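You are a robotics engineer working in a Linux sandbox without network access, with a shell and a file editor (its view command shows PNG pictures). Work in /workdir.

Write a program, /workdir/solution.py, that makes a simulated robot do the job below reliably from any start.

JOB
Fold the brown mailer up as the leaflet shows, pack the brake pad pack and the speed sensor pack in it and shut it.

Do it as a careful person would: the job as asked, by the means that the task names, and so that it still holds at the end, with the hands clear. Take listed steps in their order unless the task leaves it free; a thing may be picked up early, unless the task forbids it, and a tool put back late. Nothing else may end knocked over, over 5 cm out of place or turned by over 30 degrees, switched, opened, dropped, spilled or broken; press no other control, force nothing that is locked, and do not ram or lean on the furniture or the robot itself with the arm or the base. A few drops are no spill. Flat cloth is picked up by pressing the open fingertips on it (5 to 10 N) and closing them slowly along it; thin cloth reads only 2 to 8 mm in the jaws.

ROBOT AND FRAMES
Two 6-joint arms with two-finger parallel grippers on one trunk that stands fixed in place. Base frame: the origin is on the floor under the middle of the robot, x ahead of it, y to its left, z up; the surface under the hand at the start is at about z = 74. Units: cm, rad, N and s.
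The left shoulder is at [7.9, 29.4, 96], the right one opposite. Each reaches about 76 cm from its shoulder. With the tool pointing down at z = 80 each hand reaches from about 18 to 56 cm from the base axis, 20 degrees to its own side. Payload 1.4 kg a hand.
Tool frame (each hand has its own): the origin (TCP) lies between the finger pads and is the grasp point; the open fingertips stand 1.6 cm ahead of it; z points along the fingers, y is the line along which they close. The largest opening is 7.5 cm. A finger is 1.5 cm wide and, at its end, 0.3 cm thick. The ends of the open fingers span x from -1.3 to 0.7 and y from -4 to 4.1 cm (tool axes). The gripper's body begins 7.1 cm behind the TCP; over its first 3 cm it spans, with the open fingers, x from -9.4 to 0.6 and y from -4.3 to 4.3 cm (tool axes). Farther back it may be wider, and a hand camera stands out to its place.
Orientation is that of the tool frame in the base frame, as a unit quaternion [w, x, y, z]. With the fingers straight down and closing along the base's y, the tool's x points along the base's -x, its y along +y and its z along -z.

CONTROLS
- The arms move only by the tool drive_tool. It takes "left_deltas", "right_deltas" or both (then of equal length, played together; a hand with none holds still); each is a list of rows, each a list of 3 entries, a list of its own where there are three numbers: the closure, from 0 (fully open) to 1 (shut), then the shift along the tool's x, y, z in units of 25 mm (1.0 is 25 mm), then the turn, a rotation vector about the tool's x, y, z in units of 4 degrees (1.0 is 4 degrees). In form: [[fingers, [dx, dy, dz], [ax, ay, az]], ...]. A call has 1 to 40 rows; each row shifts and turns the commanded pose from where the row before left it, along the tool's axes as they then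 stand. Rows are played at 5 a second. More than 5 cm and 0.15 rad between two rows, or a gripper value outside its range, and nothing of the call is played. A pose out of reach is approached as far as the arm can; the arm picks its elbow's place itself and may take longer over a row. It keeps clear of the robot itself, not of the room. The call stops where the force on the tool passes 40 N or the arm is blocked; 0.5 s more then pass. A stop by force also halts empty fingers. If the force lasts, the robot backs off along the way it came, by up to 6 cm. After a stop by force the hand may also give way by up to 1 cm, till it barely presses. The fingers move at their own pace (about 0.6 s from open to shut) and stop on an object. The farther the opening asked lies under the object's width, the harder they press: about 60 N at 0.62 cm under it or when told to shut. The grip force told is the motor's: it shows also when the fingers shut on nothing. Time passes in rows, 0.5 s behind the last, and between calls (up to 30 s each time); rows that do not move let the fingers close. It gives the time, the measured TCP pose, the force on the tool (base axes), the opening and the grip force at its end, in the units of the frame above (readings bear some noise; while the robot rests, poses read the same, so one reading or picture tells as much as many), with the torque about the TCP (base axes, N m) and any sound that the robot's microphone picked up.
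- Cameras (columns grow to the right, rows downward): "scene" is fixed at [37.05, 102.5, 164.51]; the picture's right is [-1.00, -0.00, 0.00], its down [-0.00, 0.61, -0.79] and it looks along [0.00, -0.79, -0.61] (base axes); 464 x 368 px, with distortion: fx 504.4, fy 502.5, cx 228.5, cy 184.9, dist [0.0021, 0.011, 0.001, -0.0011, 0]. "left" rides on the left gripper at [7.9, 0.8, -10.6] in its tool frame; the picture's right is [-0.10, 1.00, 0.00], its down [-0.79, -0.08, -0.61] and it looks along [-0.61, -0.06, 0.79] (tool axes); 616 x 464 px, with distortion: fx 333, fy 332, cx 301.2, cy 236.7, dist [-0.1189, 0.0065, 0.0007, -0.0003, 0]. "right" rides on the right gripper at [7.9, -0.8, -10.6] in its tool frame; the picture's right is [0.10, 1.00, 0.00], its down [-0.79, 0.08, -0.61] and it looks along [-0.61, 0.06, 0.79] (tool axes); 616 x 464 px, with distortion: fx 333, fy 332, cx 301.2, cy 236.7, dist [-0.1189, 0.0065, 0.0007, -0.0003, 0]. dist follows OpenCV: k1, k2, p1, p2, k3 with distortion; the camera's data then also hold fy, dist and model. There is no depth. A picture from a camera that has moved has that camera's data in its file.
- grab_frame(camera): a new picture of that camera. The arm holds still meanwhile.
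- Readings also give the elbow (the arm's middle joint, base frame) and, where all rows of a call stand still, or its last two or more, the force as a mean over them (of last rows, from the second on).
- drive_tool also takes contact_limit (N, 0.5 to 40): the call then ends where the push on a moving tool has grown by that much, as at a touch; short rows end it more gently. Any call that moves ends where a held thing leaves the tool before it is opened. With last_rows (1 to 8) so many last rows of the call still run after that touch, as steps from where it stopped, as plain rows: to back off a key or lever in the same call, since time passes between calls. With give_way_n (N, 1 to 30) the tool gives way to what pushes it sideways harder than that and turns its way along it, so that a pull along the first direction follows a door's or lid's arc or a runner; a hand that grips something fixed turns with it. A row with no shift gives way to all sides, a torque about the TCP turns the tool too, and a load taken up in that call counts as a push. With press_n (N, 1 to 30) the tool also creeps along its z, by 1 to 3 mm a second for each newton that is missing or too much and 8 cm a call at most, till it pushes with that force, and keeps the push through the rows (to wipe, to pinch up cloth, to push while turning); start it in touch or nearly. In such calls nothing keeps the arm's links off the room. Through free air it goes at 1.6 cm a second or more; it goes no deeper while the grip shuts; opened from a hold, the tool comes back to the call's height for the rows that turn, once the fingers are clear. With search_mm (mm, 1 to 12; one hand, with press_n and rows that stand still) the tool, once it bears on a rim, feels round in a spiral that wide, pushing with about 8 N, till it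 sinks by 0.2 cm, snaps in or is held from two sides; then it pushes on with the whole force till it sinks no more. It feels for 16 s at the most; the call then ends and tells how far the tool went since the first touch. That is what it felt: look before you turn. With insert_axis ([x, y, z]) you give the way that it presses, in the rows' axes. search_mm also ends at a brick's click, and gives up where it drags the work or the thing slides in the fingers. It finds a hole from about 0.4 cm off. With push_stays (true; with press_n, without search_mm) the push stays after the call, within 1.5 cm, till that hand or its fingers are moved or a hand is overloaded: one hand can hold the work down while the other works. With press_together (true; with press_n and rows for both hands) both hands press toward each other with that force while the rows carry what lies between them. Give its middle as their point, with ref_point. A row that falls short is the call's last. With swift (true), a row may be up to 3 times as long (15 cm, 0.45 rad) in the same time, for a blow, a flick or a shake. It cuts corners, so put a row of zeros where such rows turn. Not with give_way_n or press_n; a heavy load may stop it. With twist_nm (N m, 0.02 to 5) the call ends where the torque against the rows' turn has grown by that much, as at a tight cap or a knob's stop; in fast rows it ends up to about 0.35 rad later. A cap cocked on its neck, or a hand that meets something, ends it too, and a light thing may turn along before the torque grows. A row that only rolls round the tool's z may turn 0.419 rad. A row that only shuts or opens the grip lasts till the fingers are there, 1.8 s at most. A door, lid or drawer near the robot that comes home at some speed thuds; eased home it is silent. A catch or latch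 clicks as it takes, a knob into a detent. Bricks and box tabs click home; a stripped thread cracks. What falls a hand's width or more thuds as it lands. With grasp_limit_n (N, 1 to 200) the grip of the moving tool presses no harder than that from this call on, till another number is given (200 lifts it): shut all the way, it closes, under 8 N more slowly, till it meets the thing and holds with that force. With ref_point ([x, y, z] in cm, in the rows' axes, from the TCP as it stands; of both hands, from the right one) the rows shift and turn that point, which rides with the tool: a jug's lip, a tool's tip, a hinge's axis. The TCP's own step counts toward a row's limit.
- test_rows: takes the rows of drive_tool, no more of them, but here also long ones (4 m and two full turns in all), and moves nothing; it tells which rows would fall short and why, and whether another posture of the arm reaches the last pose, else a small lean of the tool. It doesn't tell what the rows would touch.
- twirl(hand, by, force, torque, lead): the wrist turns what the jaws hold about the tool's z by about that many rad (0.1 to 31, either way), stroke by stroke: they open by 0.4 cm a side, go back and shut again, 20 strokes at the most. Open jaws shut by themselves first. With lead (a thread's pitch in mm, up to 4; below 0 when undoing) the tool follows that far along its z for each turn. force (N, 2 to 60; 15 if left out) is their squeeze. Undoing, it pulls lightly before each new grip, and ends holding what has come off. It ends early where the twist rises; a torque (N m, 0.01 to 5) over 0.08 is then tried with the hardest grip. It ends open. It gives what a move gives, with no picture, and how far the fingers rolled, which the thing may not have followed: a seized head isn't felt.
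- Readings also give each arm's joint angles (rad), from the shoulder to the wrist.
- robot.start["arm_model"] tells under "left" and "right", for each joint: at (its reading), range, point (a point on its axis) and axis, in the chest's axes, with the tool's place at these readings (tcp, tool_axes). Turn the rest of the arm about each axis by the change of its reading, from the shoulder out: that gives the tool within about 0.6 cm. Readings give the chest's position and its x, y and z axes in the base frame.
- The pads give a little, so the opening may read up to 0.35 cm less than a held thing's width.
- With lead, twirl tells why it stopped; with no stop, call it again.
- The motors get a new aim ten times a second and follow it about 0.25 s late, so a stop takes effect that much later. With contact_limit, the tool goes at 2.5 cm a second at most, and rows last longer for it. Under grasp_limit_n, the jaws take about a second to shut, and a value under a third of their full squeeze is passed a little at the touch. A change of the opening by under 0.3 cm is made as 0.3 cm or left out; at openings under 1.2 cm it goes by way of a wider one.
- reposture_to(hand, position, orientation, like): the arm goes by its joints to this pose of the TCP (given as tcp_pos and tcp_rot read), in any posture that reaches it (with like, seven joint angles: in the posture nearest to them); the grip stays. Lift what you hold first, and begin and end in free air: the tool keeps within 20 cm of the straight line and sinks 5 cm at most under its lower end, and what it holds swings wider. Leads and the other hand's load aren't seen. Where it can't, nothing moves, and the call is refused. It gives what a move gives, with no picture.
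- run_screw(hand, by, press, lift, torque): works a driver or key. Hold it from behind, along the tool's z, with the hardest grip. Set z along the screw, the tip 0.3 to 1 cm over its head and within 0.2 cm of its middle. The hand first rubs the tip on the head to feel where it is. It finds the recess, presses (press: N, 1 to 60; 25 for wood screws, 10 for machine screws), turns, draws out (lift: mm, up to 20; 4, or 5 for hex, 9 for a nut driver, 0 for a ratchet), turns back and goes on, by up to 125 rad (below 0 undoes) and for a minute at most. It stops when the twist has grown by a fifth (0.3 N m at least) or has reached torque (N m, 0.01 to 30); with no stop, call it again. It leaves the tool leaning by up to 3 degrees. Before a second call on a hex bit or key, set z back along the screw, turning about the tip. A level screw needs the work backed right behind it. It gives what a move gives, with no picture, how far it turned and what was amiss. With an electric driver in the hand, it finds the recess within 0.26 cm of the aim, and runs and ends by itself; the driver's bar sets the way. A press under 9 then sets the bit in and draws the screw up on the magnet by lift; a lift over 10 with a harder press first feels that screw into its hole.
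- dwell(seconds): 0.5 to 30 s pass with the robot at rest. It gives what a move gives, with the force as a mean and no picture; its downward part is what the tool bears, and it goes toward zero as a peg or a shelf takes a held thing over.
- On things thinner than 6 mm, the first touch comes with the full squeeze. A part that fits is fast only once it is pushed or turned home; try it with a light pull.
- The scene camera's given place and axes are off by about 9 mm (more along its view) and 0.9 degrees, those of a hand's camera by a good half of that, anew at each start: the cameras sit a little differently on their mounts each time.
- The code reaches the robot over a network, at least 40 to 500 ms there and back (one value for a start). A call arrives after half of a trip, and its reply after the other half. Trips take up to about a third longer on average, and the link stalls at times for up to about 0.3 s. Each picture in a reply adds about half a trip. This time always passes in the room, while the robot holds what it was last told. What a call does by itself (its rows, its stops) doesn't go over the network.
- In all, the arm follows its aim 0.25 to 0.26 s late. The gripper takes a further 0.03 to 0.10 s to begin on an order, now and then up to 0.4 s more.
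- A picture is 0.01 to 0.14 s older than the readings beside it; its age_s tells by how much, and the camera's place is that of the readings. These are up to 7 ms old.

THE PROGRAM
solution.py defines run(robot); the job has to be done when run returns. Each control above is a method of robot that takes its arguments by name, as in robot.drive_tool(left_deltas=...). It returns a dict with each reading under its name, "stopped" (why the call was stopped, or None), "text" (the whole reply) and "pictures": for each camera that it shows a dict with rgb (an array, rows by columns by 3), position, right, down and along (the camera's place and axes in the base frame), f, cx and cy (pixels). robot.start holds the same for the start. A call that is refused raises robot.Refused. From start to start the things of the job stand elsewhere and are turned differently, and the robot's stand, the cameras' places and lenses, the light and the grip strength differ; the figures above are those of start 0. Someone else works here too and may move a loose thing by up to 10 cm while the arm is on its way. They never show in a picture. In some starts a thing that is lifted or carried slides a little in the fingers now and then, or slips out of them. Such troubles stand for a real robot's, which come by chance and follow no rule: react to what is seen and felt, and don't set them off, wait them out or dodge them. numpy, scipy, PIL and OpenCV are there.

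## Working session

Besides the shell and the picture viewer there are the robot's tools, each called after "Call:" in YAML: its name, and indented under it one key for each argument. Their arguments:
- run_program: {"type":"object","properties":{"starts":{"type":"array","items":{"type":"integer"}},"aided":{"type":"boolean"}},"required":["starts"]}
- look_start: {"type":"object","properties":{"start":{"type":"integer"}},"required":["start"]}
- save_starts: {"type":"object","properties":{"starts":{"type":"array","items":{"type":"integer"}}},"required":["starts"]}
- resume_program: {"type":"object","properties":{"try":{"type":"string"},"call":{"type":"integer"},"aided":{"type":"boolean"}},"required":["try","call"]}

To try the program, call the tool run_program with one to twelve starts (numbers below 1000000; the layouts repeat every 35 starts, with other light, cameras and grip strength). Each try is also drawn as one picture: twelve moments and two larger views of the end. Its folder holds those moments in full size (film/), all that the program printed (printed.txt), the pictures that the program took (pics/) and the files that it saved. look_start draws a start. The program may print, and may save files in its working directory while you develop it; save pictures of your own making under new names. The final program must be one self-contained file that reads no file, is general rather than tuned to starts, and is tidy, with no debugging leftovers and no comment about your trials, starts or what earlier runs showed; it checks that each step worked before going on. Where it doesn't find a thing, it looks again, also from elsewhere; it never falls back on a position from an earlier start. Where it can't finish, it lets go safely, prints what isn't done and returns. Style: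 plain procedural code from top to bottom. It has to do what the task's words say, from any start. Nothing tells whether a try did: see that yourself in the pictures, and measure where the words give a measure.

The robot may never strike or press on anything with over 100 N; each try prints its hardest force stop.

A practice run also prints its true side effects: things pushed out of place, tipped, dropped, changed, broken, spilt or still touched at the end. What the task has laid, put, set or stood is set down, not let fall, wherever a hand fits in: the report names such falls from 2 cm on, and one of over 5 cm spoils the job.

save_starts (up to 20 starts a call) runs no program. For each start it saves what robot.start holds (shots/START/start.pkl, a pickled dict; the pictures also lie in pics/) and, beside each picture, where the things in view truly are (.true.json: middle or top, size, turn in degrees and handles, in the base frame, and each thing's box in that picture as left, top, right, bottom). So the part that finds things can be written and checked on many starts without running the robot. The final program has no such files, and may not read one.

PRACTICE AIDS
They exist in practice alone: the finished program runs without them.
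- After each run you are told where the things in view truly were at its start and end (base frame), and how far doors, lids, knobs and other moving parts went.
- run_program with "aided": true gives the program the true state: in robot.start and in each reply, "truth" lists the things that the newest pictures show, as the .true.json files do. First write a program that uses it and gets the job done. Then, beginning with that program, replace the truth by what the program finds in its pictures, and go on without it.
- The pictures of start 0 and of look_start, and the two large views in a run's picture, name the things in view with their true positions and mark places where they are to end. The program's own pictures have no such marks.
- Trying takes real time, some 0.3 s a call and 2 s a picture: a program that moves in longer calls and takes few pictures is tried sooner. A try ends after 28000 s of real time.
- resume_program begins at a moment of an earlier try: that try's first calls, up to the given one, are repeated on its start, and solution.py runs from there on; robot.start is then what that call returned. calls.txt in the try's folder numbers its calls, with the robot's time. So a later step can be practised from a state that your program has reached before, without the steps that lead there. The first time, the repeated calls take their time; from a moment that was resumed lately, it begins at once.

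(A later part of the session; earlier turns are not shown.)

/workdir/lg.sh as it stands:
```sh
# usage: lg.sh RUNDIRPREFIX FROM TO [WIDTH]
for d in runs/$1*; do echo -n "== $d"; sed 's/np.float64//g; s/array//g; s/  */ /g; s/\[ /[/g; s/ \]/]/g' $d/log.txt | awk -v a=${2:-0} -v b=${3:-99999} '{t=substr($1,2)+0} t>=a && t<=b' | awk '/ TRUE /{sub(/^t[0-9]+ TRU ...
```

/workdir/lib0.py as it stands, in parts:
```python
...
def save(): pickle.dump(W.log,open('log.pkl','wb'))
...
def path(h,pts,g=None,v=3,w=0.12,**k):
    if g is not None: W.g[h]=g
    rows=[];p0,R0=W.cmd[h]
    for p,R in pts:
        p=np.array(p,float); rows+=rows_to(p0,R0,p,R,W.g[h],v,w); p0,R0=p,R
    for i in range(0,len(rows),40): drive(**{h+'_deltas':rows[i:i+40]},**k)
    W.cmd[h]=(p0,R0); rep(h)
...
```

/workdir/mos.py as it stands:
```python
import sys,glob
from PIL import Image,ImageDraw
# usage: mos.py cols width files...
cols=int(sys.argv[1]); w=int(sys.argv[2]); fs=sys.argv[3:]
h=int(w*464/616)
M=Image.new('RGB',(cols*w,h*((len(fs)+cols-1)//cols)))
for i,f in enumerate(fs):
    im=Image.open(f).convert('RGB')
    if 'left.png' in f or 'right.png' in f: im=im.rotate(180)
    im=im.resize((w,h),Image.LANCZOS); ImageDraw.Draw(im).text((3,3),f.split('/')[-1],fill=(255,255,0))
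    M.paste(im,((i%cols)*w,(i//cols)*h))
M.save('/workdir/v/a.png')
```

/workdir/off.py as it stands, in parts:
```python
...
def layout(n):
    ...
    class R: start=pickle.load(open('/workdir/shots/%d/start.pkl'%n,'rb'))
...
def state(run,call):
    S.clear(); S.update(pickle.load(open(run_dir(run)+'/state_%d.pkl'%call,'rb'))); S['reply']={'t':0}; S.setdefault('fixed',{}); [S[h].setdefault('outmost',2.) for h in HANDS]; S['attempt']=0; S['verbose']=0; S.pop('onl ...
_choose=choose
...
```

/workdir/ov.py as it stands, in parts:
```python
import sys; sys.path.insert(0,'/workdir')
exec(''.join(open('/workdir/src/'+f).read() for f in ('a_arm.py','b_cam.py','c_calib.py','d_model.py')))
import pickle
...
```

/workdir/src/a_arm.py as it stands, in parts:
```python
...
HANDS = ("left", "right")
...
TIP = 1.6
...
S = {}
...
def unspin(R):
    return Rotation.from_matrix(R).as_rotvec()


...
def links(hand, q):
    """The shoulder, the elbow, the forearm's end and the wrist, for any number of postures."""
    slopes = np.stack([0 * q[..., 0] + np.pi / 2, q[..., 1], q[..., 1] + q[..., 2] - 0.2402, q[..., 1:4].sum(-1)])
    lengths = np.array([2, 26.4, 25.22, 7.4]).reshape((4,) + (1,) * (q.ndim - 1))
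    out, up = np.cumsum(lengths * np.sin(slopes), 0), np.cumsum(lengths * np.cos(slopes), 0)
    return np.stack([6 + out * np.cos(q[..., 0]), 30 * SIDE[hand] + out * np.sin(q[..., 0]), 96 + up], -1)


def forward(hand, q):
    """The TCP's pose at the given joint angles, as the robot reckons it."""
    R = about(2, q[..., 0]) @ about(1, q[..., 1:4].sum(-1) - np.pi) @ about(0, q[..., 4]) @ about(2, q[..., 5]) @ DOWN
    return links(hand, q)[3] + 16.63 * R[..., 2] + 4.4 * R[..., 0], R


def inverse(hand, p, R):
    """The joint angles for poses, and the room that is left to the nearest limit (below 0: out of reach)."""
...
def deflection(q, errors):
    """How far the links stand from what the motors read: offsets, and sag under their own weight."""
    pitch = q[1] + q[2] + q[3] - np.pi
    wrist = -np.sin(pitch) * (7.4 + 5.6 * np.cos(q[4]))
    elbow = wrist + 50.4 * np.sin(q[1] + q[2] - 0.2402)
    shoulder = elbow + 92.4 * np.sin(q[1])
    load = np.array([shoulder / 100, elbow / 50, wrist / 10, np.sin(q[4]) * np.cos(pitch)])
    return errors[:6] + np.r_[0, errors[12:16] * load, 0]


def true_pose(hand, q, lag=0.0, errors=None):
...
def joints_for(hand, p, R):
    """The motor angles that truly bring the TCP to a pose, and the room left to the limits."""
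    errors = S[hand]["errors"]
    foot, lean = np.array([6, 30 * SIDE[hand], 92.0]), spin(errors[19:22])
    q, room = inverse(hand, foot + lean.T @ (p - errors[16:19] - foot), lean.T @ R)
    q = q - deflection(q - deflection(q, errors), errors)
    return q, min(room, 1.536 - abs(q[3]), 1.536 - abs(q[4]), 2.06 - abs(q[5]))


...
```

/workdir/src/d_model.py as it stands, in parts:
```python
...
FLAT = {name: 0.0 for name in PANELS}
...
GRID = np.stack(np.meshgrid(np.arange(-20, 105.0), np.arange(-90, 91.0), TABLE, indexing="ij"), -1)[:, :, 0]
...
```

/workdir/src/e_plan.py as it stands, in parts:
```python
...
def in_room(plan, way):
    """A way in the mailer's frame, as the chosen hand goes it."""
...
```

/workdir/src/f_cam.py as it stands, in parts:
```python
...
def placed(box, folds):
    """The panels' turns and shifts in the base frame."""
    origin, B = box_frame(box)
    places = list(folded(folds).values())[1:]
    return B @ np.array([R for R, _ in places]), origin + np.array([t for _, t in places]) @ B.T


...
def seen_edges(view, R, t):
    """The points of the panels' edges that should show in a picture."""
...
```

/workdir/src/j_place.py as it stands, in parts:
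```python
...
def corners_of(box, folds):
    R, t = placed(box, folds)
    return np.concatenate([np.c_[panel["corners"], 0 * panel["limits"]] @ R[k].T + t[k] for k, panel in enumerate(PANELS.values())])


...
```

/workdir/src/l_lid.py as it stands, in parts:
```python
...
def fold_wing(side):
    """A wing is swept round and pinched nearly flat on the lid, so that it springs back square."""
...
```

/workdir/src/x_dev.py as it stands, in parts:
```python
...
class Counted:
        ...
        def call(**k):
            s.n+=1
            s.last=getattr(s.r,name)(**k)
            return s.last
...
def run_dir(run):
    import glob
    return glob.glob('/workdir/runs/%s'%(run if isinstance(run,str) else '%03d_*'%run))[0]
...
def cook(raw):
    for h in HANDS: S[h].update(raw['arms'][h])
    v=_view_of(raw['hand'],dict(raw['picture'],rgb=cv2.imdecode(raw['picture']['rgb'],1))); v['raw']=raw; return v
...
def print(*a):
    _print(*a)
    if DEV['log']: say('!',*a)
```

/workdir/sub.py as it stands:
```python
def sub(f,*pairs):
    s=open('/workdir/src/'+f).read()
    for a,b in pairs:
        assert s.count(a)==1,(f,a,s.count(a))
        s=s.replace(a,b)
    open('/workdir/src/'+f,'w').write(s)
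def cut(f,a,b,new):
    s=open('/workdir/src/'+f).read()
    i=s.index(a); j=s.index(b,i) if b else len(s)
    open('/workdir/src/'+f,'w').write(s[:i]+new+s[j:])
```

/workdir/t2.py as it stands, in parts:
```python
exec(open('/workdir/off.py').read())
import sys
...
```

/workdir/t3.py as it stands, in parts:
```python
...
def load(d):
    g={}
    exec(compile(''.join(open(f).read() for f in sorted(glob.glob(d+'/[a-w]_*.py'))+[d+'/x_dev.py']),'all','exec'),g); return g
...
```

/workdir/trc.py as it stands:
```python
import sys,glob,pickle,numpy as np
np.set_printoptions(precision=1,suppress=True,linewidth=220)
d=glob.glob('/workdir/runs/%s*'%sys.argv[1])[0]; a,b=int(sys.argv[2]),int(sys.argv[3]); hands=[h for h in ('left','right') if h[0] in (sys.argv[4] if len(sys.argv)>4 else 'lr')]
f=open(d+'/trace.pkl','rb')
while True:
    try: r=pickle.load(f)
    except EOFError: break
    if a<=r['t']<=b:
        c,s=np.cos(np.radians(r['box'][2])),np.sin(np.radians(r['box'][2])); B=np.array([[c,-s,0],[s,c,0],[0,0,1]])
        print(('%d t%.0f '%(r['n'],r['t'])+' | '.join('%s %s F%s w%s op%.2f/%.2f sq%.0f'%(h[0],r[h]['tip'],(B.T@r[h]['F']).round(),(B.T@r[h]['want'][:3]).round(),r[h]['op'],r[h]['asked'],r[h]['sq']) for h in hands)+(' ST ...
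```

```bash
cd /workdir; sh lg.sh 138_start27 0 140 170; sh lg.sh 138_start27 1230 1400 260
```

```text
== runs/138_start27
t20 obs18 llrrrrrr 0.94 [46.9 -27.2 139.6] err[1.3 -0.3 -0.1] 
t20 pack brake (([54.8, -5.4, 73.8]), 13, (1.7), (0.43)) ([52.7, -5.6, 74.8], -168.0)
t20 pack speed LOST ([14.5, -46.7, 74.8], -48.0)
t36 pack speed (([16.2, -46.9, 73.8]), -48, (1.7), (0.28)) ([14.5, -46.7, 74.8], -48.0)
t36 places [48. -10. 20.5] [44. -6. -93.6]
t43 plan right 0.74 [0. -1. 0.] tilt18 az90 
t48 pack brake (([54.9, -5.2, 74.]), 12, (1.7), (0.08)) ([52.7, -5.6, 74.8], -168.0)
t76 pack brake (([22.1, -63.1, 73.9]), 116, (1.7), (0.11)) ([19.9, -61.7, 74.8], 116.0)
t79 obs47 lr 0.94 [47.2 -27.1 140.] err[1.5 -0.2 0.3]  M47
t79 plan left 0.95 [12. 0. 0.] tilt28 az-150 | [-9. 17. 0.] tilt0 az0
t87 obs50 lr 0.94 [47.2 -27.2 140.1] err[1.6 -0.3 0.5] 
t92 obs53 lr 0.84 [47.3 -27. 139.5] err[1.7 -0.2 -0.2] 
t122 obs65 lr 0.89 [48.8 -11.2 82.7] err[1.5 -0.2 0.1]  M65
t122 plan left 1.00 [11. 8. 0.] tilt15 az-30 | [-11. -8. 0.] tilt0 az0
t132 obs68 lr 0.81 [49.3 -10.9 82.8] err[2. 0.1 0.2] 
t139 obs71 lr 0.76 [49.3 -10.9 83.1] err[2. 0.1 0.5] 
== runs/138_start27
t1250 obs654 lr 0.90 [44.2 -5.7 -85.1] err[1.7 -0.3 0.4] wing-=92/93  M654
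t1250 plan right 0.40 [0. 0. 0.] tilt90 az-135 | [-2. 0. 0.] tilt90 az70
t1263 obs658 lr 0.90 [44.3 -5.6 -85.4] err[1.8 -0.3 0.1] 
t1278 miss r 1.46 [-11. -37. 38. -33. 6. 7.] [-9. 75. 32. 89. 44. -75.]
t1278 obs671 r 0.58 LOST [44. -6. -85.6] err[1.9 -0.4 -0.4] 
t1278 ! fold a wing: the mailer is not where it was
t1296 obs680 lr 0.86 [45.2 -6.3 -83.9] err[3.2 -0.7 1.4] wing+=0/0 wing-=85/93  M680
t1296 plan right 0.21 [-4. 0. 0.] tilt90 az90 
t1310 obs684 lr 0.62 [44.8 -6.2 -83.9] err[2.7 -0.6 1.4] wing-=85/93 
t1331 obs693 lr 0.94 [44.6 -5.8 -85.] err[1.8 -0.3 0.3] wing-=87/93  M693
t1331 plan right 0.19 [0. 0. 0.] tilt90 az-135 | [-2. 0. 0.] tilt90 az60
t1344 obs697 lr 0.89 [44.5 -5.9 -85.2] err[1.7 -0.3 0.1] wing-=88/93 tuck=62/65 
t1355 miss r 2.81 [-1. -60. 42. -32. 5. 11.] [-9. 78. 27. 89. 44. -75.]
t1355 obs706 r 0.60 LOST [44. -6. -85.6] err[1.8 -0.3 -0.4] wing-=88/93 
t1355 ! fold a wing: the mailer is not where it was
t1375 STOP row 13 (right hand): the arm was blocked 
t1375 at right [38. -26.6 98.1] [20.1 -7.6 24.1] q [-0.5 0.3 1.9 1.2 1. -1.1] F [-4.3 2.5 -2.4] want [0. 0. 0.] asured one
t1378 GAVE UP the right arm was stopped on its way
t1378 ! GAVE UP the right arm was stopped on its way
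t1381 STOP ['as far as the arm can: row 1 (row 1: joint 4 at its end (1 is at the shoulder); short by 0.9 cm and 0.035 rad)']
t1381 at right [57.6 -23.5 84.3] [18.5 12.2 10.3] q [-0.2 1.4 0.4 1.5 0.7 -1.3] F [11.9 -2.7 -2.7] want [0. 0. 0.] 
```

```bash
cd /workdir; python3 trc.py 138_start27 1345 1385 r; cat > t.py <<'EOF'
import pickle,cv2,numpy as np
ims=[]
for c in (671,706):
    d=pickle.load(open('runs/138_start27/obs_%04d.pkl'%c,'rb'))
    for r in d['raws']:
        im=cv2.imdecode(r['picture']['rgb'],1); ims.append(im[::-1,::-1,::-1])
cv2.imwrite('v/a.png',np.hstack(ims))
f=open('runs/138_start27/trace.pkl','rb')
np.set_printoptions(precision=2,suppress=True,linewidth=200)
while True:
    try: r=pickle.load(f)
    except: break
    if r['t']>1350: print(r['n'],round(r['t']),r['right']['q'],r['right']['aim'],r['left']['q'],(r['stopped'] or '')[:200])
EOF
python3 t.py; ls runs/138_start27/film | tail -3; tail -12 runs/138_start27/calls.txt | cut -c1-250
```

```text
698 t1346 r [20.7 -7.3 25] F[-6 -4 -1] w[0 0 0] op7.51/7.50 sq0
699 t1347 r [20.7 -7.3 25] F[-8 -5 -1] w[0 0 0] op7.51/7.50 sq0
700 t1348 r [20.6 -6.6 25] F[-6 -4 -1] w[0 0 0] op7.51/7.50 sq0
701 t1349 r [20.6 -6.6 25] F[-6 -4 -1] w[0 0 0] op7.51/7.50 sq0
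702 t1350 r [20.6 -6.6 25] F[-6 -4 -0] w[0 0 0] op7.51/7.50 sq0
703 t1350 r [20.7 -6.6 25.1] F[-6 -3 -0] w[0 0 0] op7.51/7.50 sq0
704 t1352 r [20.7 -6.6 25.1] F[-6 -4 0] w[0 0 0] op7.51/7.50 sq0
705 t1355 r [17.4 10.4 9.1] F[4 14 -2] w[0 0 0] op3.00/3.00 sq0
707 t1357 r [17.6 11 9.6] F[4 15 -2] w[0 0 0] op3.00/3.00 sq0
708 t1358 r [17.8 11.8 11] F[2 8 0] w[0 0 0] op4.40/4.40 sq0
709 t1360 r [17.8 11.8 11] F[3 7 -0] w[0 0 0] op4.40/4.40 sq0
710 t1361 r [17.8 11.8 11] F[2 7 0] w[0 0 0] op4.40/4.40 sq0
711 t1362 r [17.8 11.8 11] F[3 7 -0] w[0 0 0] op4.40/4.40 sq0
712 t1371 r [17.9 11.8 11] F[2 7 -0] w[0 0 0] op4.40/4.40 sq0
713 t1375 r [20.1 -7.6 24.1] F[-3 -4 -2] w[0 0 0] op7.51/7.50 sq0 STOP row 13 (right hand): the arm was blocked; the com
714 t1378 r [18 11.3 11.7] F[-3 -13 1] w[0 0 0] op4.40/4.40 sq0
715 t1379 r [18.3 11.2 10] F[0 1 -2] w[0 0 0] op4.40/4.40 sq0
716 t1380 r [18.4 11.6 10.2] F[2 11 -2] w[0 0 0] op5.81/5.80 sq0
717 t1381 r [18.5 12.2 10.3] F[4 12 -3] w[0 0 0] op5.81/5.80 sq0
718 t1382 r [18.5 12 9.8] F[1 5 -5] w[0 0 0] op5.81/5.80 sq0
703 1350 [-0.46  0.36  1.83  1.31  1.04 -1.09] [-0.46  0.38  1.83  1.32  1.05 -1.07] [-0.76  0.7   1.7   0.39 -0.34 -0.69] 
704 1352 [-0.46  0.36  1.83  1.31  1.04 -1.09] [-0.46  0.38  1.83  1.32  1.05 -1.07] [-0.75  0.71  1.7   0.39 -0.34 -0.69] 
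705 1355 [-0.16  1.37  0.47  1.56  0.76 -1.32] [-0.16  1.34  0.49  1.53  0.75 -1.33] [-0.75  0.71  1.7   0.39 -0.34 -0.69] 
707 1357 [-0.16  1.37  0.44  1.56  0.76 -1.31] [-0.16  1.36  0.48  1.53  0.77 -1.31] [-0.75  0.71  1.7   0.39 -0.34 -0.69] 
708 1358 [-0.16  1.31  0.5   1.5   0.76 -1.31] [-0.16  1.36  0.48  1.53  0.77 -1.31] [-0.75  0.71  1.7   0.39 -0.35 -0.69] 
709 1360 [-0.16  1.31  0.5   1.5   0.76 -1.31] [-0.16  1.36  0.48  1.53  0.77 -1.31] [-0.75  0.7   1.7   0.39 -0.35 -0.69] 
710 1361 [-0.16  1.31  0.5   1.5   0.76 -1.31] [-0.16  1.36  0.48  1.53  0.77 -1.31] [-0.75  0.7   1.7   0.39 -0.35 -0.69] 
711 1362 [-0.16  1.31  0.5   1.5   0.76 -1.31] [-0.16  1.36  0.48  1.53  0.77 -1.31] [-0.7   0.53  1.74  0.53 -0.37 -0.75] 
712 1371 [-0.17  1.31  0.5   1.5   0.76 -1.31] [-0.16  1.36  0.48  1.53  0.77 -1.31] [ 0.32  0.36  1.86  1.29 -1.04  1.1 ] 
713 1375 [-0.46  0.33  1.91  1.24  1.04 -1.06] [-0.46  0.33  1.86  1.26  1.05 -1.08] [ 0.32  0.36  1.87  1.29 -1.03  1.09] stopped in row 13 (right hand): the arm was blocked; the commanded pose is now the measured one
714 1378 [-0.17  1.32  0.45  1.56  0.76 -1.32] [-0.16  1.34  0.48  1.52  0.74 -1.34] [ 0.32  0.36  1.87  1.29 -1.03  1.09] 
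715 1379 [-0.17  1.36  0.43  1.56  0.75 -1.33] [-0.17  1.33  0.46  1.53  0.76 -1.31] [ 0.32  0.36  1.87  1.29 -1.03  1.09] 
716 1380 [-0.17  1.38  0.4   1.56  0.75 -1.33] [-0.17  1.33  0.46  1.53  0.76 -1.31] [ 0.32  0.36  1.87  1.29 -1.03  1.09] 
717 1381 [-0.17  1.38  0.38  1.54  0.75 -1.33] [-0.17  1.34  0.45  1.52  0.76 -1.31] [ 0.32  0.36  1.87  1.29 -1.03  1.09] 
718 1382 [-0.17  1.41  0.35  1.57  0.75 -1.33] [-0.17  1.34  0.41  1.53  0.77 -1.31] [ 0.32  0.36  1.87  1.29 -1.03  1.09] 
09_1017s.png
10_1196s.png
11_1382s.png
707 1356.7 s drive_tool
708 1357.9 s drive_tool
709 1359.5 s drive_tool
710 1360.9 s drive_tool
711 1362.3 s drive_tool
712 1371.3 s drive_tool
713 1375.2 s drive_tool
714 1378.1 s drive_tool
715 1379.3 s drive_tool
716 1380.5 s drive_tool
717 1381.3 s drive_tool
718 1382.1 s drive_tool
```

View /workdir/v/a.png

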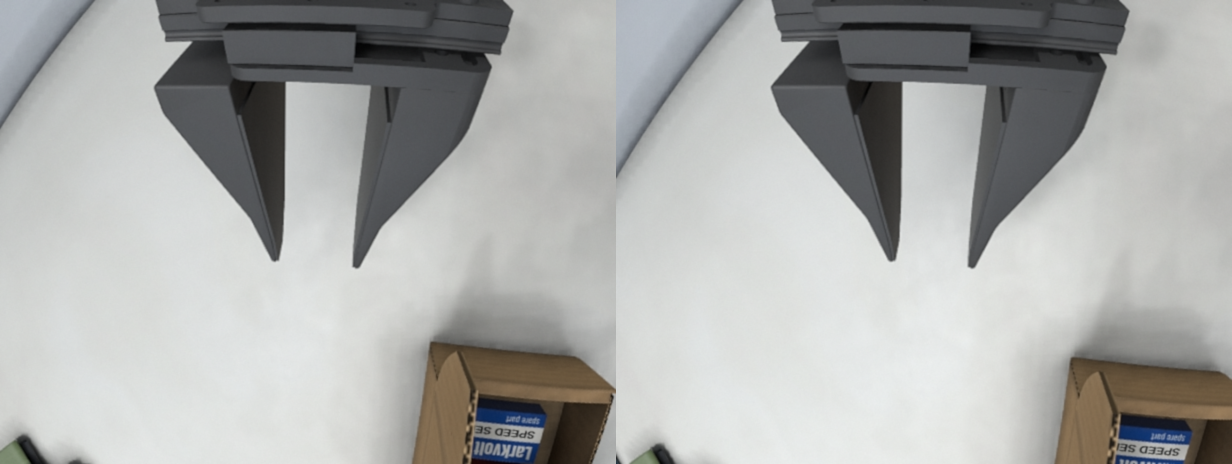

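```bash
cd /workdir; cat > t.py <<'EOF'
exec(open('/workdir/off.py').read())
import collections,os
np.set_printoptions(precision=2,suppress=True,linewidth=200)
C=collections.Counter(); ok=[]
for run in sorted(glob.glob('runs/1[1-3]*_start*')):
    if not os.path.exists(run+'/trace.pkl'): continue
    f=open(run+'/trace.pkl','rb'); R=[]
    while True:
        try: R.append(pickle.load(f))
        except: break
    last=-9
    for i,r in enumerate(R):
        st=r['stopped'] or ''
        if st: C[re.sub(r'\d+','',st.split(';')[0].split('): ')[-1])[:70]]+=1
        for h in HANDS:
            a=r[h]; (p,Rq),(pa,Ra)=forward(h,a['q']),forward(h,a['aim']); d=np.linalg.norm(p-pa); an=np.linalg.norm(unspin(Rq.T@Ra))
            tilt=np.degrees(np.arccos(-Rq[2,2]))
            if 'blocked' in st and h+' hand' in st:
                if i-last>1: print(run[5:],round(r['t']),h[0],'d%.1f a%.2f tilt%.0f'%(d,an,tilt),'want',a['want'][:3].round(),'dq',a['aim']-a['q'],st.split(';')[0].split('blocked')[-1])
                last=i
            elif not st and a['want'][2]<-15: ok.append((tilt,d,an,np.abs(a['aim']-a['q']).max()))
print(C); ok=np.array(ok)
for lo in range(0,70,8):
    k=(ok[:,0]>=lo)&(ok[:,0]<lo+8)
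    if k.any(): print(lo,k.sum(),ok[k].max(0))
EOF
python3 t.py
```

```text
134_start26 62 r d3.8 a0.50 tilt43 want [0. 0. 0.] dq [ 0.    0.18  0.14 -0.05  0.3  -0.16]  (hand on something outside)
135_start13 26 r d6.5 a0.17 tilt1 want [0. 0. 0.] dq [-0.16  0.04 -0.02 -0.03  0.02 -0.01]  (upper arm on something outside)
135_start13 57 r d5.8 a0.16 tilt1 want [0. 0. 0.] dq [-0.13  0.04  0.    0.01 -0.   -0.02]  (upper arm on something outside)
135_start26 109 r d3.7 a0.16 tilt0 want [0. 0. 0.] dq [-0.14 -0.04 -0.01 -0.    0.01 -0.02]  (hand on something outside)
135_start26 137 r d4.9 a0.14 tilt3 want [0. 0. 0.] dq [-0.11  0.08 -0.02  0.02  0.02 -0.01]  (forearm on something outside)
135_start26 172 r d23.5 a0.86 tilt3 want [0. 0. 0.] dq [ 0.75  0.03 -0.   -0.06 -0.06  0.11]  (forearm on something outside)
135_start26 183 r d4.4 a0.10 tilt19 want [0. 0. 0.] dq [-0.08  0.01 -0.07  0.05 -0.01 -0.01]  (forearm on something outside)
136_start22 360 l d15.4 a0.40 tilt42 want [  0.   0. -20.] dq [-0.    0.16  0.08  0.14  0.19 -0.07]  (hand on something outside)
138_start27 1375 r d1.5 a0.02 tilt62 want [0. 0. 0.] dq [-0.   -0.   -0.05  0.02  0.01 -0.02] 
138_start33 722 r d17.0 a0.54 tilt52 want [  0.   0. -20.] dq [-0.01  0.15  0.05  0.34  0.05 -0.06] 
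138_start33 799 r d17.2 a0.56 tilt53 want [  0.   0. -20.] dq [-0.    0.13  0.06  0.36  0.03 -0.05] 
138_start33 969 r d17.6 a0.55 tilt52 want [  0.   0. -20.] dq [ 0.    0.14  0.06  0.35  0.04 -0.05] 
138_start33 1049 r d17.6 a0.57 tilt52 want [  0.   0. -20.] dq [-0.01  0.13  0.08  0.36  0.02 -0.05] 
Counter({'the held thing left the tool': 138, 'the force on the tool passed its limit at  N (the readings are from af': 15, 'the arm was blocked': 13, 'the arm was blocked (hand on something outside)': 6, 'the arm was blocked (forearm on something outside)': 3, 'the arm was blocked (upper arm on something outside)': 2})
8 35 [16.   10.36  0.28  0.21]
16 40 [23.95 10.48  0.29  0.21]
24 1166 [30.76 11.39  0.36  0.28]
32 25 [39.97 13.71  0.35  0.21]
40 60 [45.36 15.41  0.52  0.34]
48 28 [55.47 15.56  0.52  0.33]
56 1 [56.18 15.9   0.54  0.36]
```

```bash
cd /workdir; python3 - <<'EOF'
exec(open('/workdir/sub.py').read())
sub('a_arm.py',('''    pitch = q[1] + q[2] + q[3] - np.pi
    wrist = -np.sin(pitch) * (7.4 + 5.6 * np.cos(q[4]))
    elbow = wrist + 50.4 * np.sin(q[1] + q[2] - 0.2402)
    shoulder = elbow + 92.4 * np.sin(q[1])
    load = np.array([shoulder / 100, elbow / 50, wrist / 10, np.sin(q[4]) * np.cos(pitch)])
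    return errors[:6] + np.r_[0, errors[12:16] * load, 0]
''','''    q = q.T
    pitch = q[1] + q[2] + q[3] - np.pi
    wrist = -np.sin(pitch) * (7.4 + 5.6 * np.cos(q[4]))
    elbow = wrist + 50.4 * np.sin(q[1] + q[2] - 0.2402)
    shoulder = elbow + 92.4 * np.sin(q[1])
    load = np.array([0 * pitch, shoulder / 100, elbow / 50, wrist / 10, np.sin(q[4]) * np.cos(pitch), 0 * pitch]).T
    return errors[:6] + np.r_[0, errors[12:16], 0] * load
'''),
('''    """The motor angles that truly bring the TCP to a pose, and the room left to the limits."""''','''    """The motor angles that truly bring the TCP to any number of poses, and the room left to the limits."""'''),
('''foot + lean.T @ (p - errors[16:19] - foot), lean.T @ R)''','''foot + (p - errors[16:19] - foot) @ lean, lean.T @ R)'''),
('''    return q, min(room, 1.536 - abs(q[3]), 1.536 - abs(q[4]), 2.06 - abs(q[5]))''','''    return q, np.minimum(room, ([1.536, 1.536, 2.06] - abs(q[..., 3:])).min(-1))'''))
EOF
cat > t.py <<'EOF'
exec(open('/workdir/off.py').read())
np.set_printoptions(precision=3,suppress=True,linewidth=200)
state('138_start27',654)
for h in HANDS: print(S[h]['errors'])
import inspect
def choose(way,options,*a,**k):
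    plan=_choose(way,options,*a,**k)
    for s in in_room(plan,way):
        p=s['tip']-TIP*s['R'][:,2]; q,r=inverse(plan['hand'],p,s['R']); qm,rm=joints_for(plan['hand'],p,s['R']); print(q,'%.3f'%r,qm,'%.3f'%rm)
    raise Planned
try: fold_wing(1)
except Planned: pass
EOF
python3 t.py; cat t2.py
```

```text
[-0.002 -0.006 -0.01  -0.053  0.009  0.01  -0.96   0.217  0.925 -0.005  0.008 -0.005  0.014  0.006  0.005 -0.002 -0.008  0.096 -0.117 -0.007 -0.012 -0.001]
[ 0.004 -0.005 -0.017 -0.09  -0.01   0.058 -0.131 -0.012  0.509 -0.011 -0.014 -0.008  0.014  0.009  0.006 -0.004 -0.775 -0.171  0.117 -0.001 -0.012  0.001]
t0 plan right 0.40 [0. 0. 0.] tilt90 az-135 | [-2.  0.  0.] tilt90 az70
[-0.166  1.209  0.715  1.446  0.758 -1.233] 0.090 [-0.165  1.279  0.585  1.6    0.772 -1.299] -0.064
[-0.047  1.079  0.964  1.213  0.779 -1.396] 0.323 [-0.048  1.126  0.884  1.341  0.793 -1.46 ] 0.195
[-0.072  0.792  1.518  0.782  0.804 -1.359] 0.701 [-0.072  0.823  1.478  0.886  0.818 -1.425] 0.635
[-0.067  0.725  1.662  0.63   0.814 -1.368] 0.692 [-0.066  0.755  1.627  0.73   0.827 -1.434] 0.626
[-0.05   0.719  1.674  0.623  0.809 -1.393] 0.667 [-0.049  0.749  1.639  0.724  0.823 -1.459] 0.601
[-0.015  0.78   1.541  0.782  0.793 -1.441] 0.619 [-0.015  0.812  1.5    0.888  0.808 -1.505] 0.555
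[ 0.022  0.862  1.38   0.947  0.784 -1.493] 0.567 [ 0.021  0.896  1.332  1.058  0.799 -1.556] 0.478
[ 0.052  0.856  1.39   0.912  0.785 -1.535] 0.525 [ 0.05   0.89   1.342  1.023  0.801 -1.598] 0.462
[ 0.068  0.842  1.416  0.884  0.785 -1.559] 0.501 [ 0.066  0.876  1.368  0.995  0.801 -1.62 ] 0.440
[ 0.076  0.85   1.402  0.882  0.785 -1.57 ] 0.490 [ 0.074  0.883  1.354  0.993  0.801 -1.632] 0.428
[ 0.062  0.857  1.389  0.903  0.785 -1.549] 0.511 [ 0.06   0.891  1.341  1.014  0.801 -1.611] 0.449
[ 0.028  0.862  1.379  0.941  0.785 -1.502] 0.558 [ 0.027  0.896  1.33   1.052  0.8   -1.565] 0.484
[-0.005  0.871  1.364  0.98   0.783 -1.456] 0.556 [-0.005  0.904  1.316  1.091  0.798 -1.519] 0.445
[-0.115  0.931  1.254  1.137  0.769 -1.303] 0.399 [-0.114  0.965  1.203  1.249  0.783 -1.369] 0.287
exec(open('/workdir/off.py').read())
import sys
from multiprocessing import Pool
def one(n):
    global dev_plan, say
    out=[]
    def say(*a): pass
    def dev_plan(p): out.append('%.1f'%p['score'])
    layout(n); S['why']=0
    try:
        for st in STAGES[:-1]: st(); out.append('|')
        swing_lid()
    except Hitch as h: out.append(str(h))
    return '%d %s home %s'%(n,' '.join(out),S['home'])
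if __name__=='__main__':
    with Pool(6) as p:
        for r in p.map(one,[int(a) for a in sys.argv[1:]]): print(r)
```

Call:
save_starts:
  starts: [28,29,30,31,32,33,34]

```text
shots/28: start.pkl, pics/000_scene.true.json, pics/000_right.true.json, pics/000_left.true.json
shots/29: start.pkl, pics/000_scene.true.json, pics/000_right.true.json, pics/000_left.true.json
shots/30: start.pkl, pics/000_scene.true.json, pics/000_right.true.json, pics/000_left.true.json
shots/31: start.pkl, pics/000_scene.true.json, pics/000_right.true.json, pics/000_left.true.json
shots/32: start.pkl, pics/000_scene.true.json, pics/000_right.true.json, pics/000_left.true.json
shots/33: start.pkl, pics/000_scene.true.json, pics/000_right.true.json, pics/000_left.true.json
shots/34: start.pkl, pics/000_scene.true.json, pics/000_right.true.json, pics/000_left.true.json
```

```bash
cd /workdir; ls shots | tr '\n' ' '; nproc; mkdir -p maps; cat > t.py <<'EOF'
import glob,pickle,re,numpy as np
for n in range(35):
    for run in sorted([r for r in glob.glob('runs/*_start*') if int(r.split('start')[1])%35==n])[::-1]:
        fs=sorted(glob.glob(run+'/state_*.pkl'),key=lambda f:int(re.findall(r'state_(\d+)',f)[0]))
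        if fs:
            S=pickle.load(open(fs[0],'rb'))
            if 'inside' in S and S['inside'].min()<0 and int(run[5:8])>100:
                pickle.dump((S['inside'],S['apart']),open('maps/%d.pkl'%n,'wb')); print(n,run,[S[h].get('outmost') for h in('left','right')],S.get('first'),S['home']); break
    else: print(n,'none')
EOF
python3 t.py
```

```text
0 1 10 11 12 13 14 15 16 17 18 19 2 20 21 22 23 24 25 26 27 28 29 3 30 31 32 33 34 4 5 6 7 8 9 2
0 runs/114_start0 [2.0, 2.0] None [ 41.   0. -90.]
1 runs/114_start1 [2.0, 2.0] None [ 41.   0. -90.]
2 runs/125_start2 [2.0, 2.0] [42.  0. 32.] [ 41.   0. -90.]
3 runs/124_start3 [2.0, 2.0] [ 40.   0. 148.] [ 41.   0. -90.]
4 runs/114_start4 [2.0, 2.0] None [ 43.   -6.  -93.6]
5 runs/119_start5 [2.0, 2.0] None [ 41.   0. -90.]
6 runs/120_start6 [2.0, 2.0] None [ 41.   0. -90.]
7 runs/114_start7 [2.0, 2.0] None [ 42.   -6.  -93.6]
8 runs/124_start8 [2.0, 2.0] [50.  0. 32.] [ 45.   0. -90.]
9 runs/124_start9 [2.0, 2.0] [ 40.   0. 148.] [ 41.   0. -90.]
10 runs/124_start10 [2.0, 2.0] [40.  0. 32.] [ 41.   0. -90.]
11 runs/124_start11 [2.0, 2.0] [42.  0. 32.] [ 41.   0. -90.]
12 runs/124_start12 [2.0, 2.0] [42.  0. 32.] [ 41.   0. -90.]
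13 runs/134_start13 [2.0, -0.8] [ 46.    6.  154.9] [ 42.    1.  -89.4]
14 runs/125_start14 [2.0, 2.0] [ 44.    2.  150.3] [ 41.   0. -90.]
15 runs/125_start15 [2.0, 2.0] [ 44.  -12.   18.2] [ 43.   -6.  -93.6]
16 runs/125_start16 [2.0, 2.0] [ 40.   0. 148.] [ 41.   0. -90.]
17 runs/125_start17 [2.0, 2.0] [40.  0. 32.] [ 41.   0. -90.]
18 runs/125_start18 [2.0, 2.0] [40.  0. 32.] [ 41.   0. -90.]
19 runs/125_start19 [2.0, 2.0] [40.  0. 32.] [ 41.   0. -90.]
20 runs/136_start20 [2.0, 0.7] [ 40.    4.  152.6] [ 41.   0. -90.]
21 runs/136_start21 [2.0, 0.7] [ 42.    6.  154.9] [ 41.   0. -90.]
22 runs/136_start22 [2.0, 2.0] [ 50.  -14.   15.9] [ 47.   -9.  -95.4]
23 runs/136_start23 [2.0, 2.0] [ 44.  -10.   20.5] [ 42.   -6.  -93.6]
24 none
25 runs/137_start25 [2.0, 0.7] [ 42.    6.  154.9] [ 41.   0. -90.]
26 none
27 runs/138_start27 [2.0, 2.0] [ 48.  -10.   20.5] [ 44.   -6.  -93.6]
28 runs/138_start28 [2.0, 0.7] [44.  -6.  25.1] [ 41.   0. -90.]
29 runs/138_start29 [2.0, 0.7] [ 44.    6.  154.9] [ 41.   0. -90.]
30 runs/138_start30 [2.0, 0.7] [42.  -6.  25.1] [ 41.   0. -90.]
31 runs/138_start31 [2.0, 0.7] [ 42.    6.  154.9] [ 41.   0. -90.]
32 runs/138_start32 [2.0, 0.7] [ 42.    6.  154.9] [ 41.   0. -90.]
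33 runs/138_start33 [2.0, -0.8] [ 48.   10.  159.5] [ 43.    6.  -86.4]
34 runs/138_start34 [2.0, 0.7] [42.  -6.  25.1] [ 41.   0. -90.]
```

```bash
cd /workdir; cat > ob.py <<'EOF'
# usage: ob.py RUN call... : pictures of observations with the believed edges
exec(open('/workdir/off.py').read())
import sys
ims=[]; run=run_dir(sys.argv[1]); 
for c in sys.argv[2:]:
    d=pickle.load(open(run+'/obs_%04d.pkl'%int(c),'rb')); S.clear(); S.update(d['S']); S['reply']={'t':0}; S['robot']=None
    for r in d['raws']:
        v=cook(r); im=cv2.imdecode(r['picture']['rgb'],1)[:,:,::-1].copy(); e=seen_edges(v,*placed(S['box'],S['folds']))
        for uv,rim in zip(e['uv'],e['rim']): cv2.circle(im,tuple(int(a) for a in uv),1,(0,255,0) if rim else (0,200,255),-1)
        ims.append(cv2.resize(im[::-1,::-1],(462,348),interpolation=cv2.INTER_AREA))
while len(ims)%3: ims.append(0*ims[0])
cv2.imwrite('v/a.png',np.vstack([np.hstack(ims[i:i+3]) for i in range(0,len(ims),3)]))
EOF
python3 ob.py 138_start33 28 36 113
```

```text
Traceback (most recent call last):
  File "/workdir/ob.py", line 8, in <module>
    v=cook(r); im=cv2.imdecode(r['picture']['rgb'],1)[:,:,::-1].copy(); e=seen_edges(v,*placed(S['box'],S['folds']))
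                                                                          ~~~~~~~~~~^^^^^^^^^^^^^^^^^^^^^^^^^^^^^^^^
  File "all", line 859, in seen_edges
KeyError: 'clear'
```

View /workdir/v/a.png

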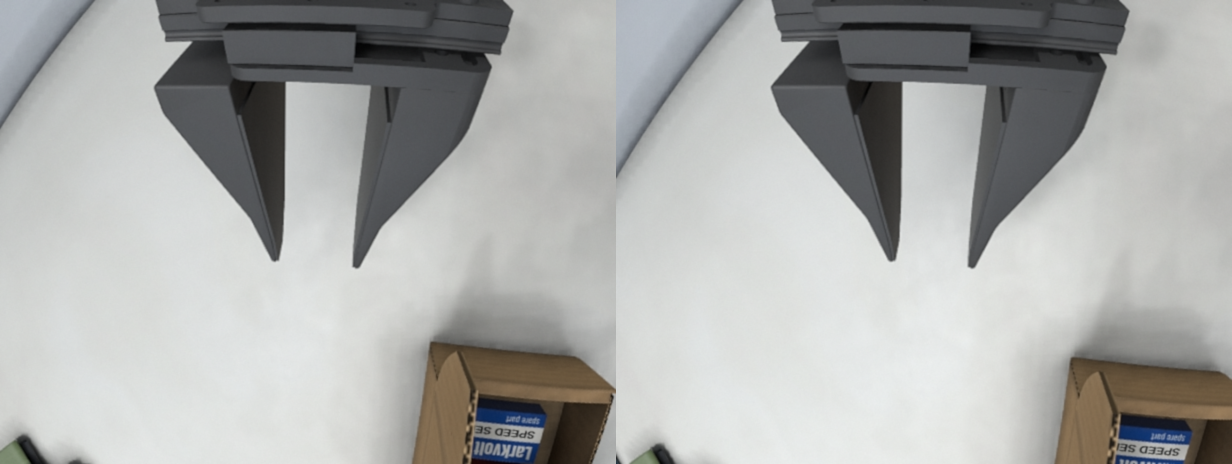

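```bash
cd /workdir; sed -i "2s#.*#import glob; exec(compile(''.join(open(f).read() for f in sorted(glob.glob('/workdir/src/[a-w]_*.py'))+['/workdir/src/x_dev.py']),'all','exec'))#" ob.py; python3 ob.py 138_start33 28 36 113
```

```text
(no output)
```

View /workdir/v/a.png

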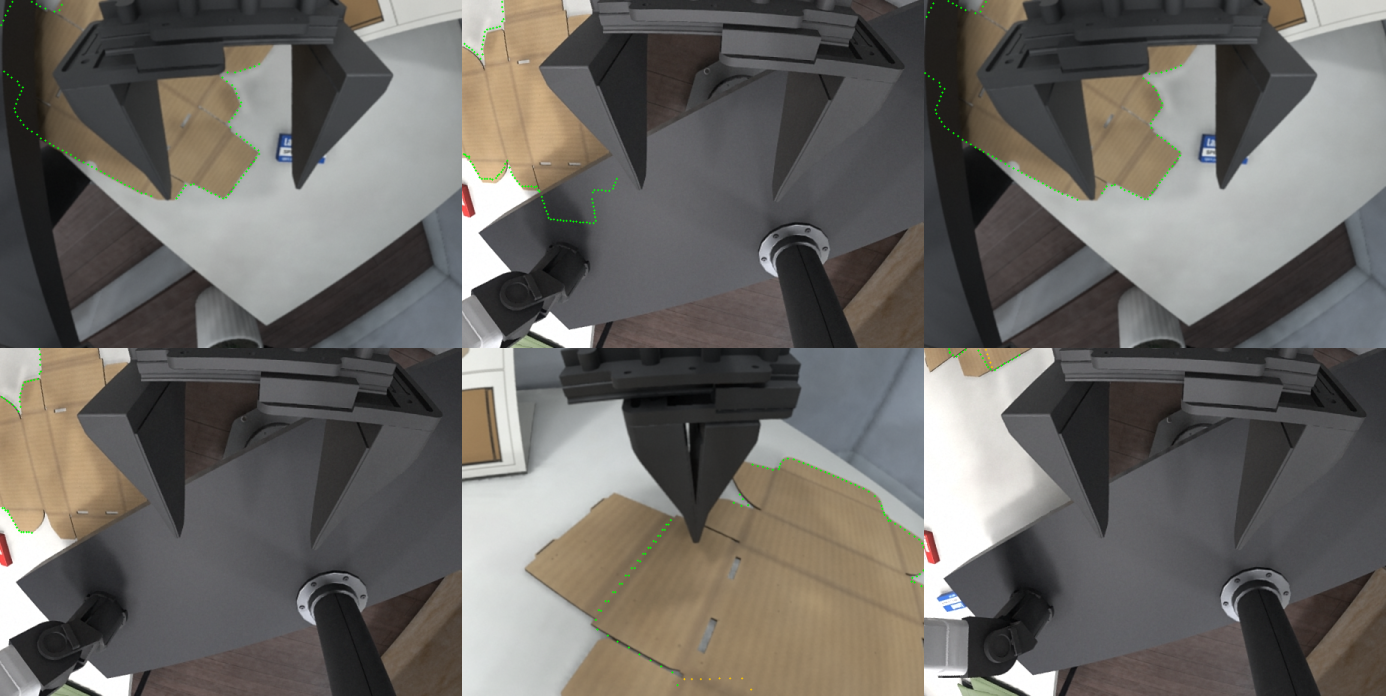

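```bash
cd /workdir; python3 mos.py 6 232 $(for n in $(seq 0 34); do echo shots/$n/pics/000_scene.png; done); python3 - <<'EOF'
from PIL import Image,ImageDraw
im=Image.open('/workdir/v/a.png'); d=ImageDraw.Draw(im)
for n in range(35): d.rectangle([(n%6)*232,(n//6)*174,(n%6)*232+90,(n//6)*174+14],fill=(0,0,0)); d.text(((n%6)*232+3,(n//6)*174+2),str(n),fill=(255,255,0))
im.save('/workdir/v/a.png')
EOF
sed -n 68,108p src/d_model.py
```

```text
# ---------------------------------------------------------------- the table, as a map with one cell a centimetre

GRID = np.stack(np.meshgrid(np.arange(-20, 105.0), np.arange(-90, 91.0), TABLE, indexing="ij"), -1)[:, :, 0]


def cell(points):
    cells = np.clip(np.round(np.asarray(points)[..., :2] - GRID[0, 0, :2]), 0, np.array(GRID.shape[:2]) - 1).astype(int)
    return cells[..., 0], cells[..., 1]


def gap_to_things(points):
    """How far points are from the things that are no part of the job; these are low or lean away."""
    return S["apart"][cell(points)] + 0.45 * (points[..., 2] - TABLE)


def distance_out(mask):
    """How far each cell is outside a region; below 0 within it."""
    mask = mask.astype(np.uint8)
    return np.clip(cv2.distanceTransform(1 - mask, cv2.DIST_L2, 5) - cv2.distanceTransform(mask, cv2.DIST_L2, 5), -99, 99)


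def largest(mask):
    _, labels, stats, _ = cv2.connectedComponentsWithStats(mask.astype(np.uint8))
    return labels == 1 + stats[1:, 4].argmax() if mask.any() else mask > 0


def hull_of(mask):
    hull = np.zeros(mask.shape, np.uint8)
    if mask.any():
        cv2.fillConvexPoly(hull, cv2.convexHull(np.argwhere(mask)[:, ::-1].astype(np.int32)), 1)
    return hull > 0


def opened(mask, size):
    return cv2.morphologyEx(mask.astype(np.uint8), cv2.MORPH_OPEN, np.ones((size, size))) > 0


def grown(mask, size):
    return cv2.dilate(mask.astype(np.uint8), np.ones((size, size))) > 0
```

View /workdir/v/a.png

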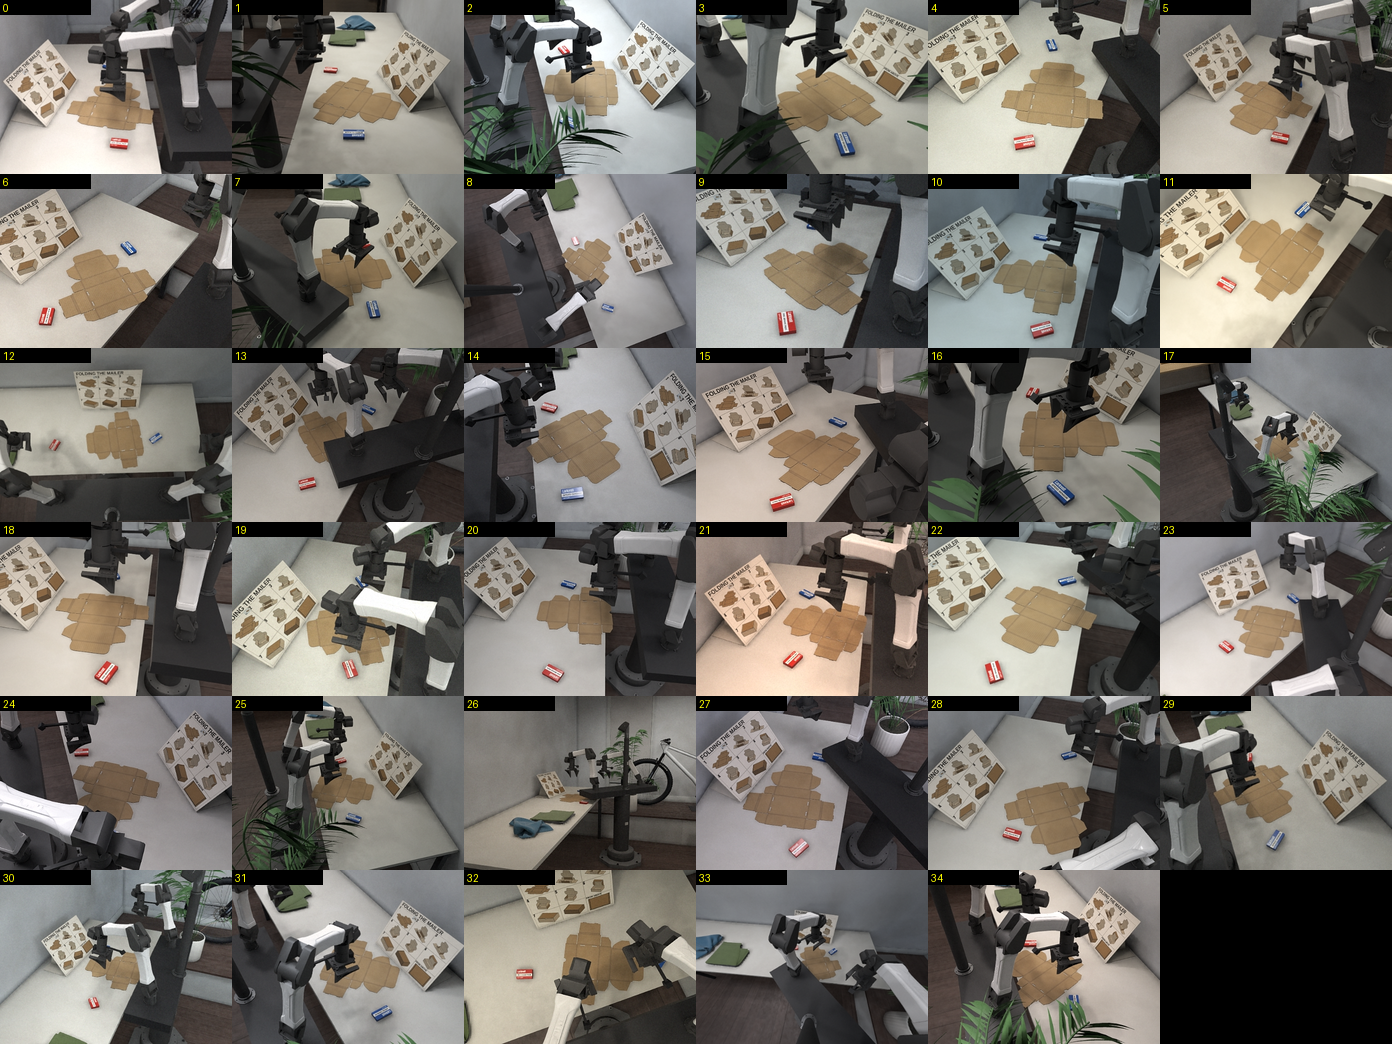

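```bash
cd /workdir; cat > t.py <<'EOF'
exec(open('/workdir/off.py').read())
import matplotlib; matplotlib.use('Agg'); import matplotlib.pyplot as plt
np.set_printoptions(precision=2,suppress=True,linewidth=200)
fig,ax=plt.subplots(1,3,figsize=(14,6.2))
for a,n in zip(ax,(13,26,33)):
    layout(n)
    if n!=26: a.contour(GRID[...,1],GRID[...,0],S['inside'],[0,10],colors='k'); a.contour(GRID[...,1],GRID[...,0],S['apart'],[0],colors='m')
    a.plot([-40,40,40,-40,-40],[-14.6,-14.6,14.6,14.6,-14.6],'gray')
    c=corners_of(S['box'],FLAT); a.plot(c[:,1],c[:,0],'.',c='tan')
    for p in S['packs'].values(): a.plot(p['at'][1],p['at'][0],'s')
    print(n,'start q',S['right']['q'])
    for run in glob.glob('runs/1[23]*_start%d'%n):
        try: f=open(run+'/trace.pkl','rb')
        except: continue
        while True:
            try: r=pickle.load(f)
            except: break
            q=r['right']['q']; L=np.r_[links('right',q),forward('right',q)[0][None]]
            if 'outside' in (r['stopped'] or ''): a.plot(L[:,1],L[:,0],'r.-'); print(run,q,L[1:].round().tolist(),r['stopped'].split('(')[2][:12])
            elif r['stopped'] and 'force' in r['stopped'] and r['t']<300: a.plot(L[:,1],L[:,0],'m.-'); print(run,q,L[1:].round().tolist(),'force')
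            elif r['t']<300: a.plot(L[:,1],L[:,0],'g-',lw=.3)
    a.set_xlim(80,-90); a.set_ylim(-30,100); a.set_aspect(1); a.grid(); a.set_title(n)
plt.tight_layout(); plt.savefig('v/a.png',dpi=95)
EOF
python3 t.py
```

```text
Traceback (most recent call last):
  File "/workdir/t.py", line 2, in <module>
    import matplotlib; matplotlib.use('Agg'); import matplotlib.pyplot as plt
    ^^^^^^^^^^^^^^^^^
ModuleNotFoundError: No module named 'matplotlib'
```

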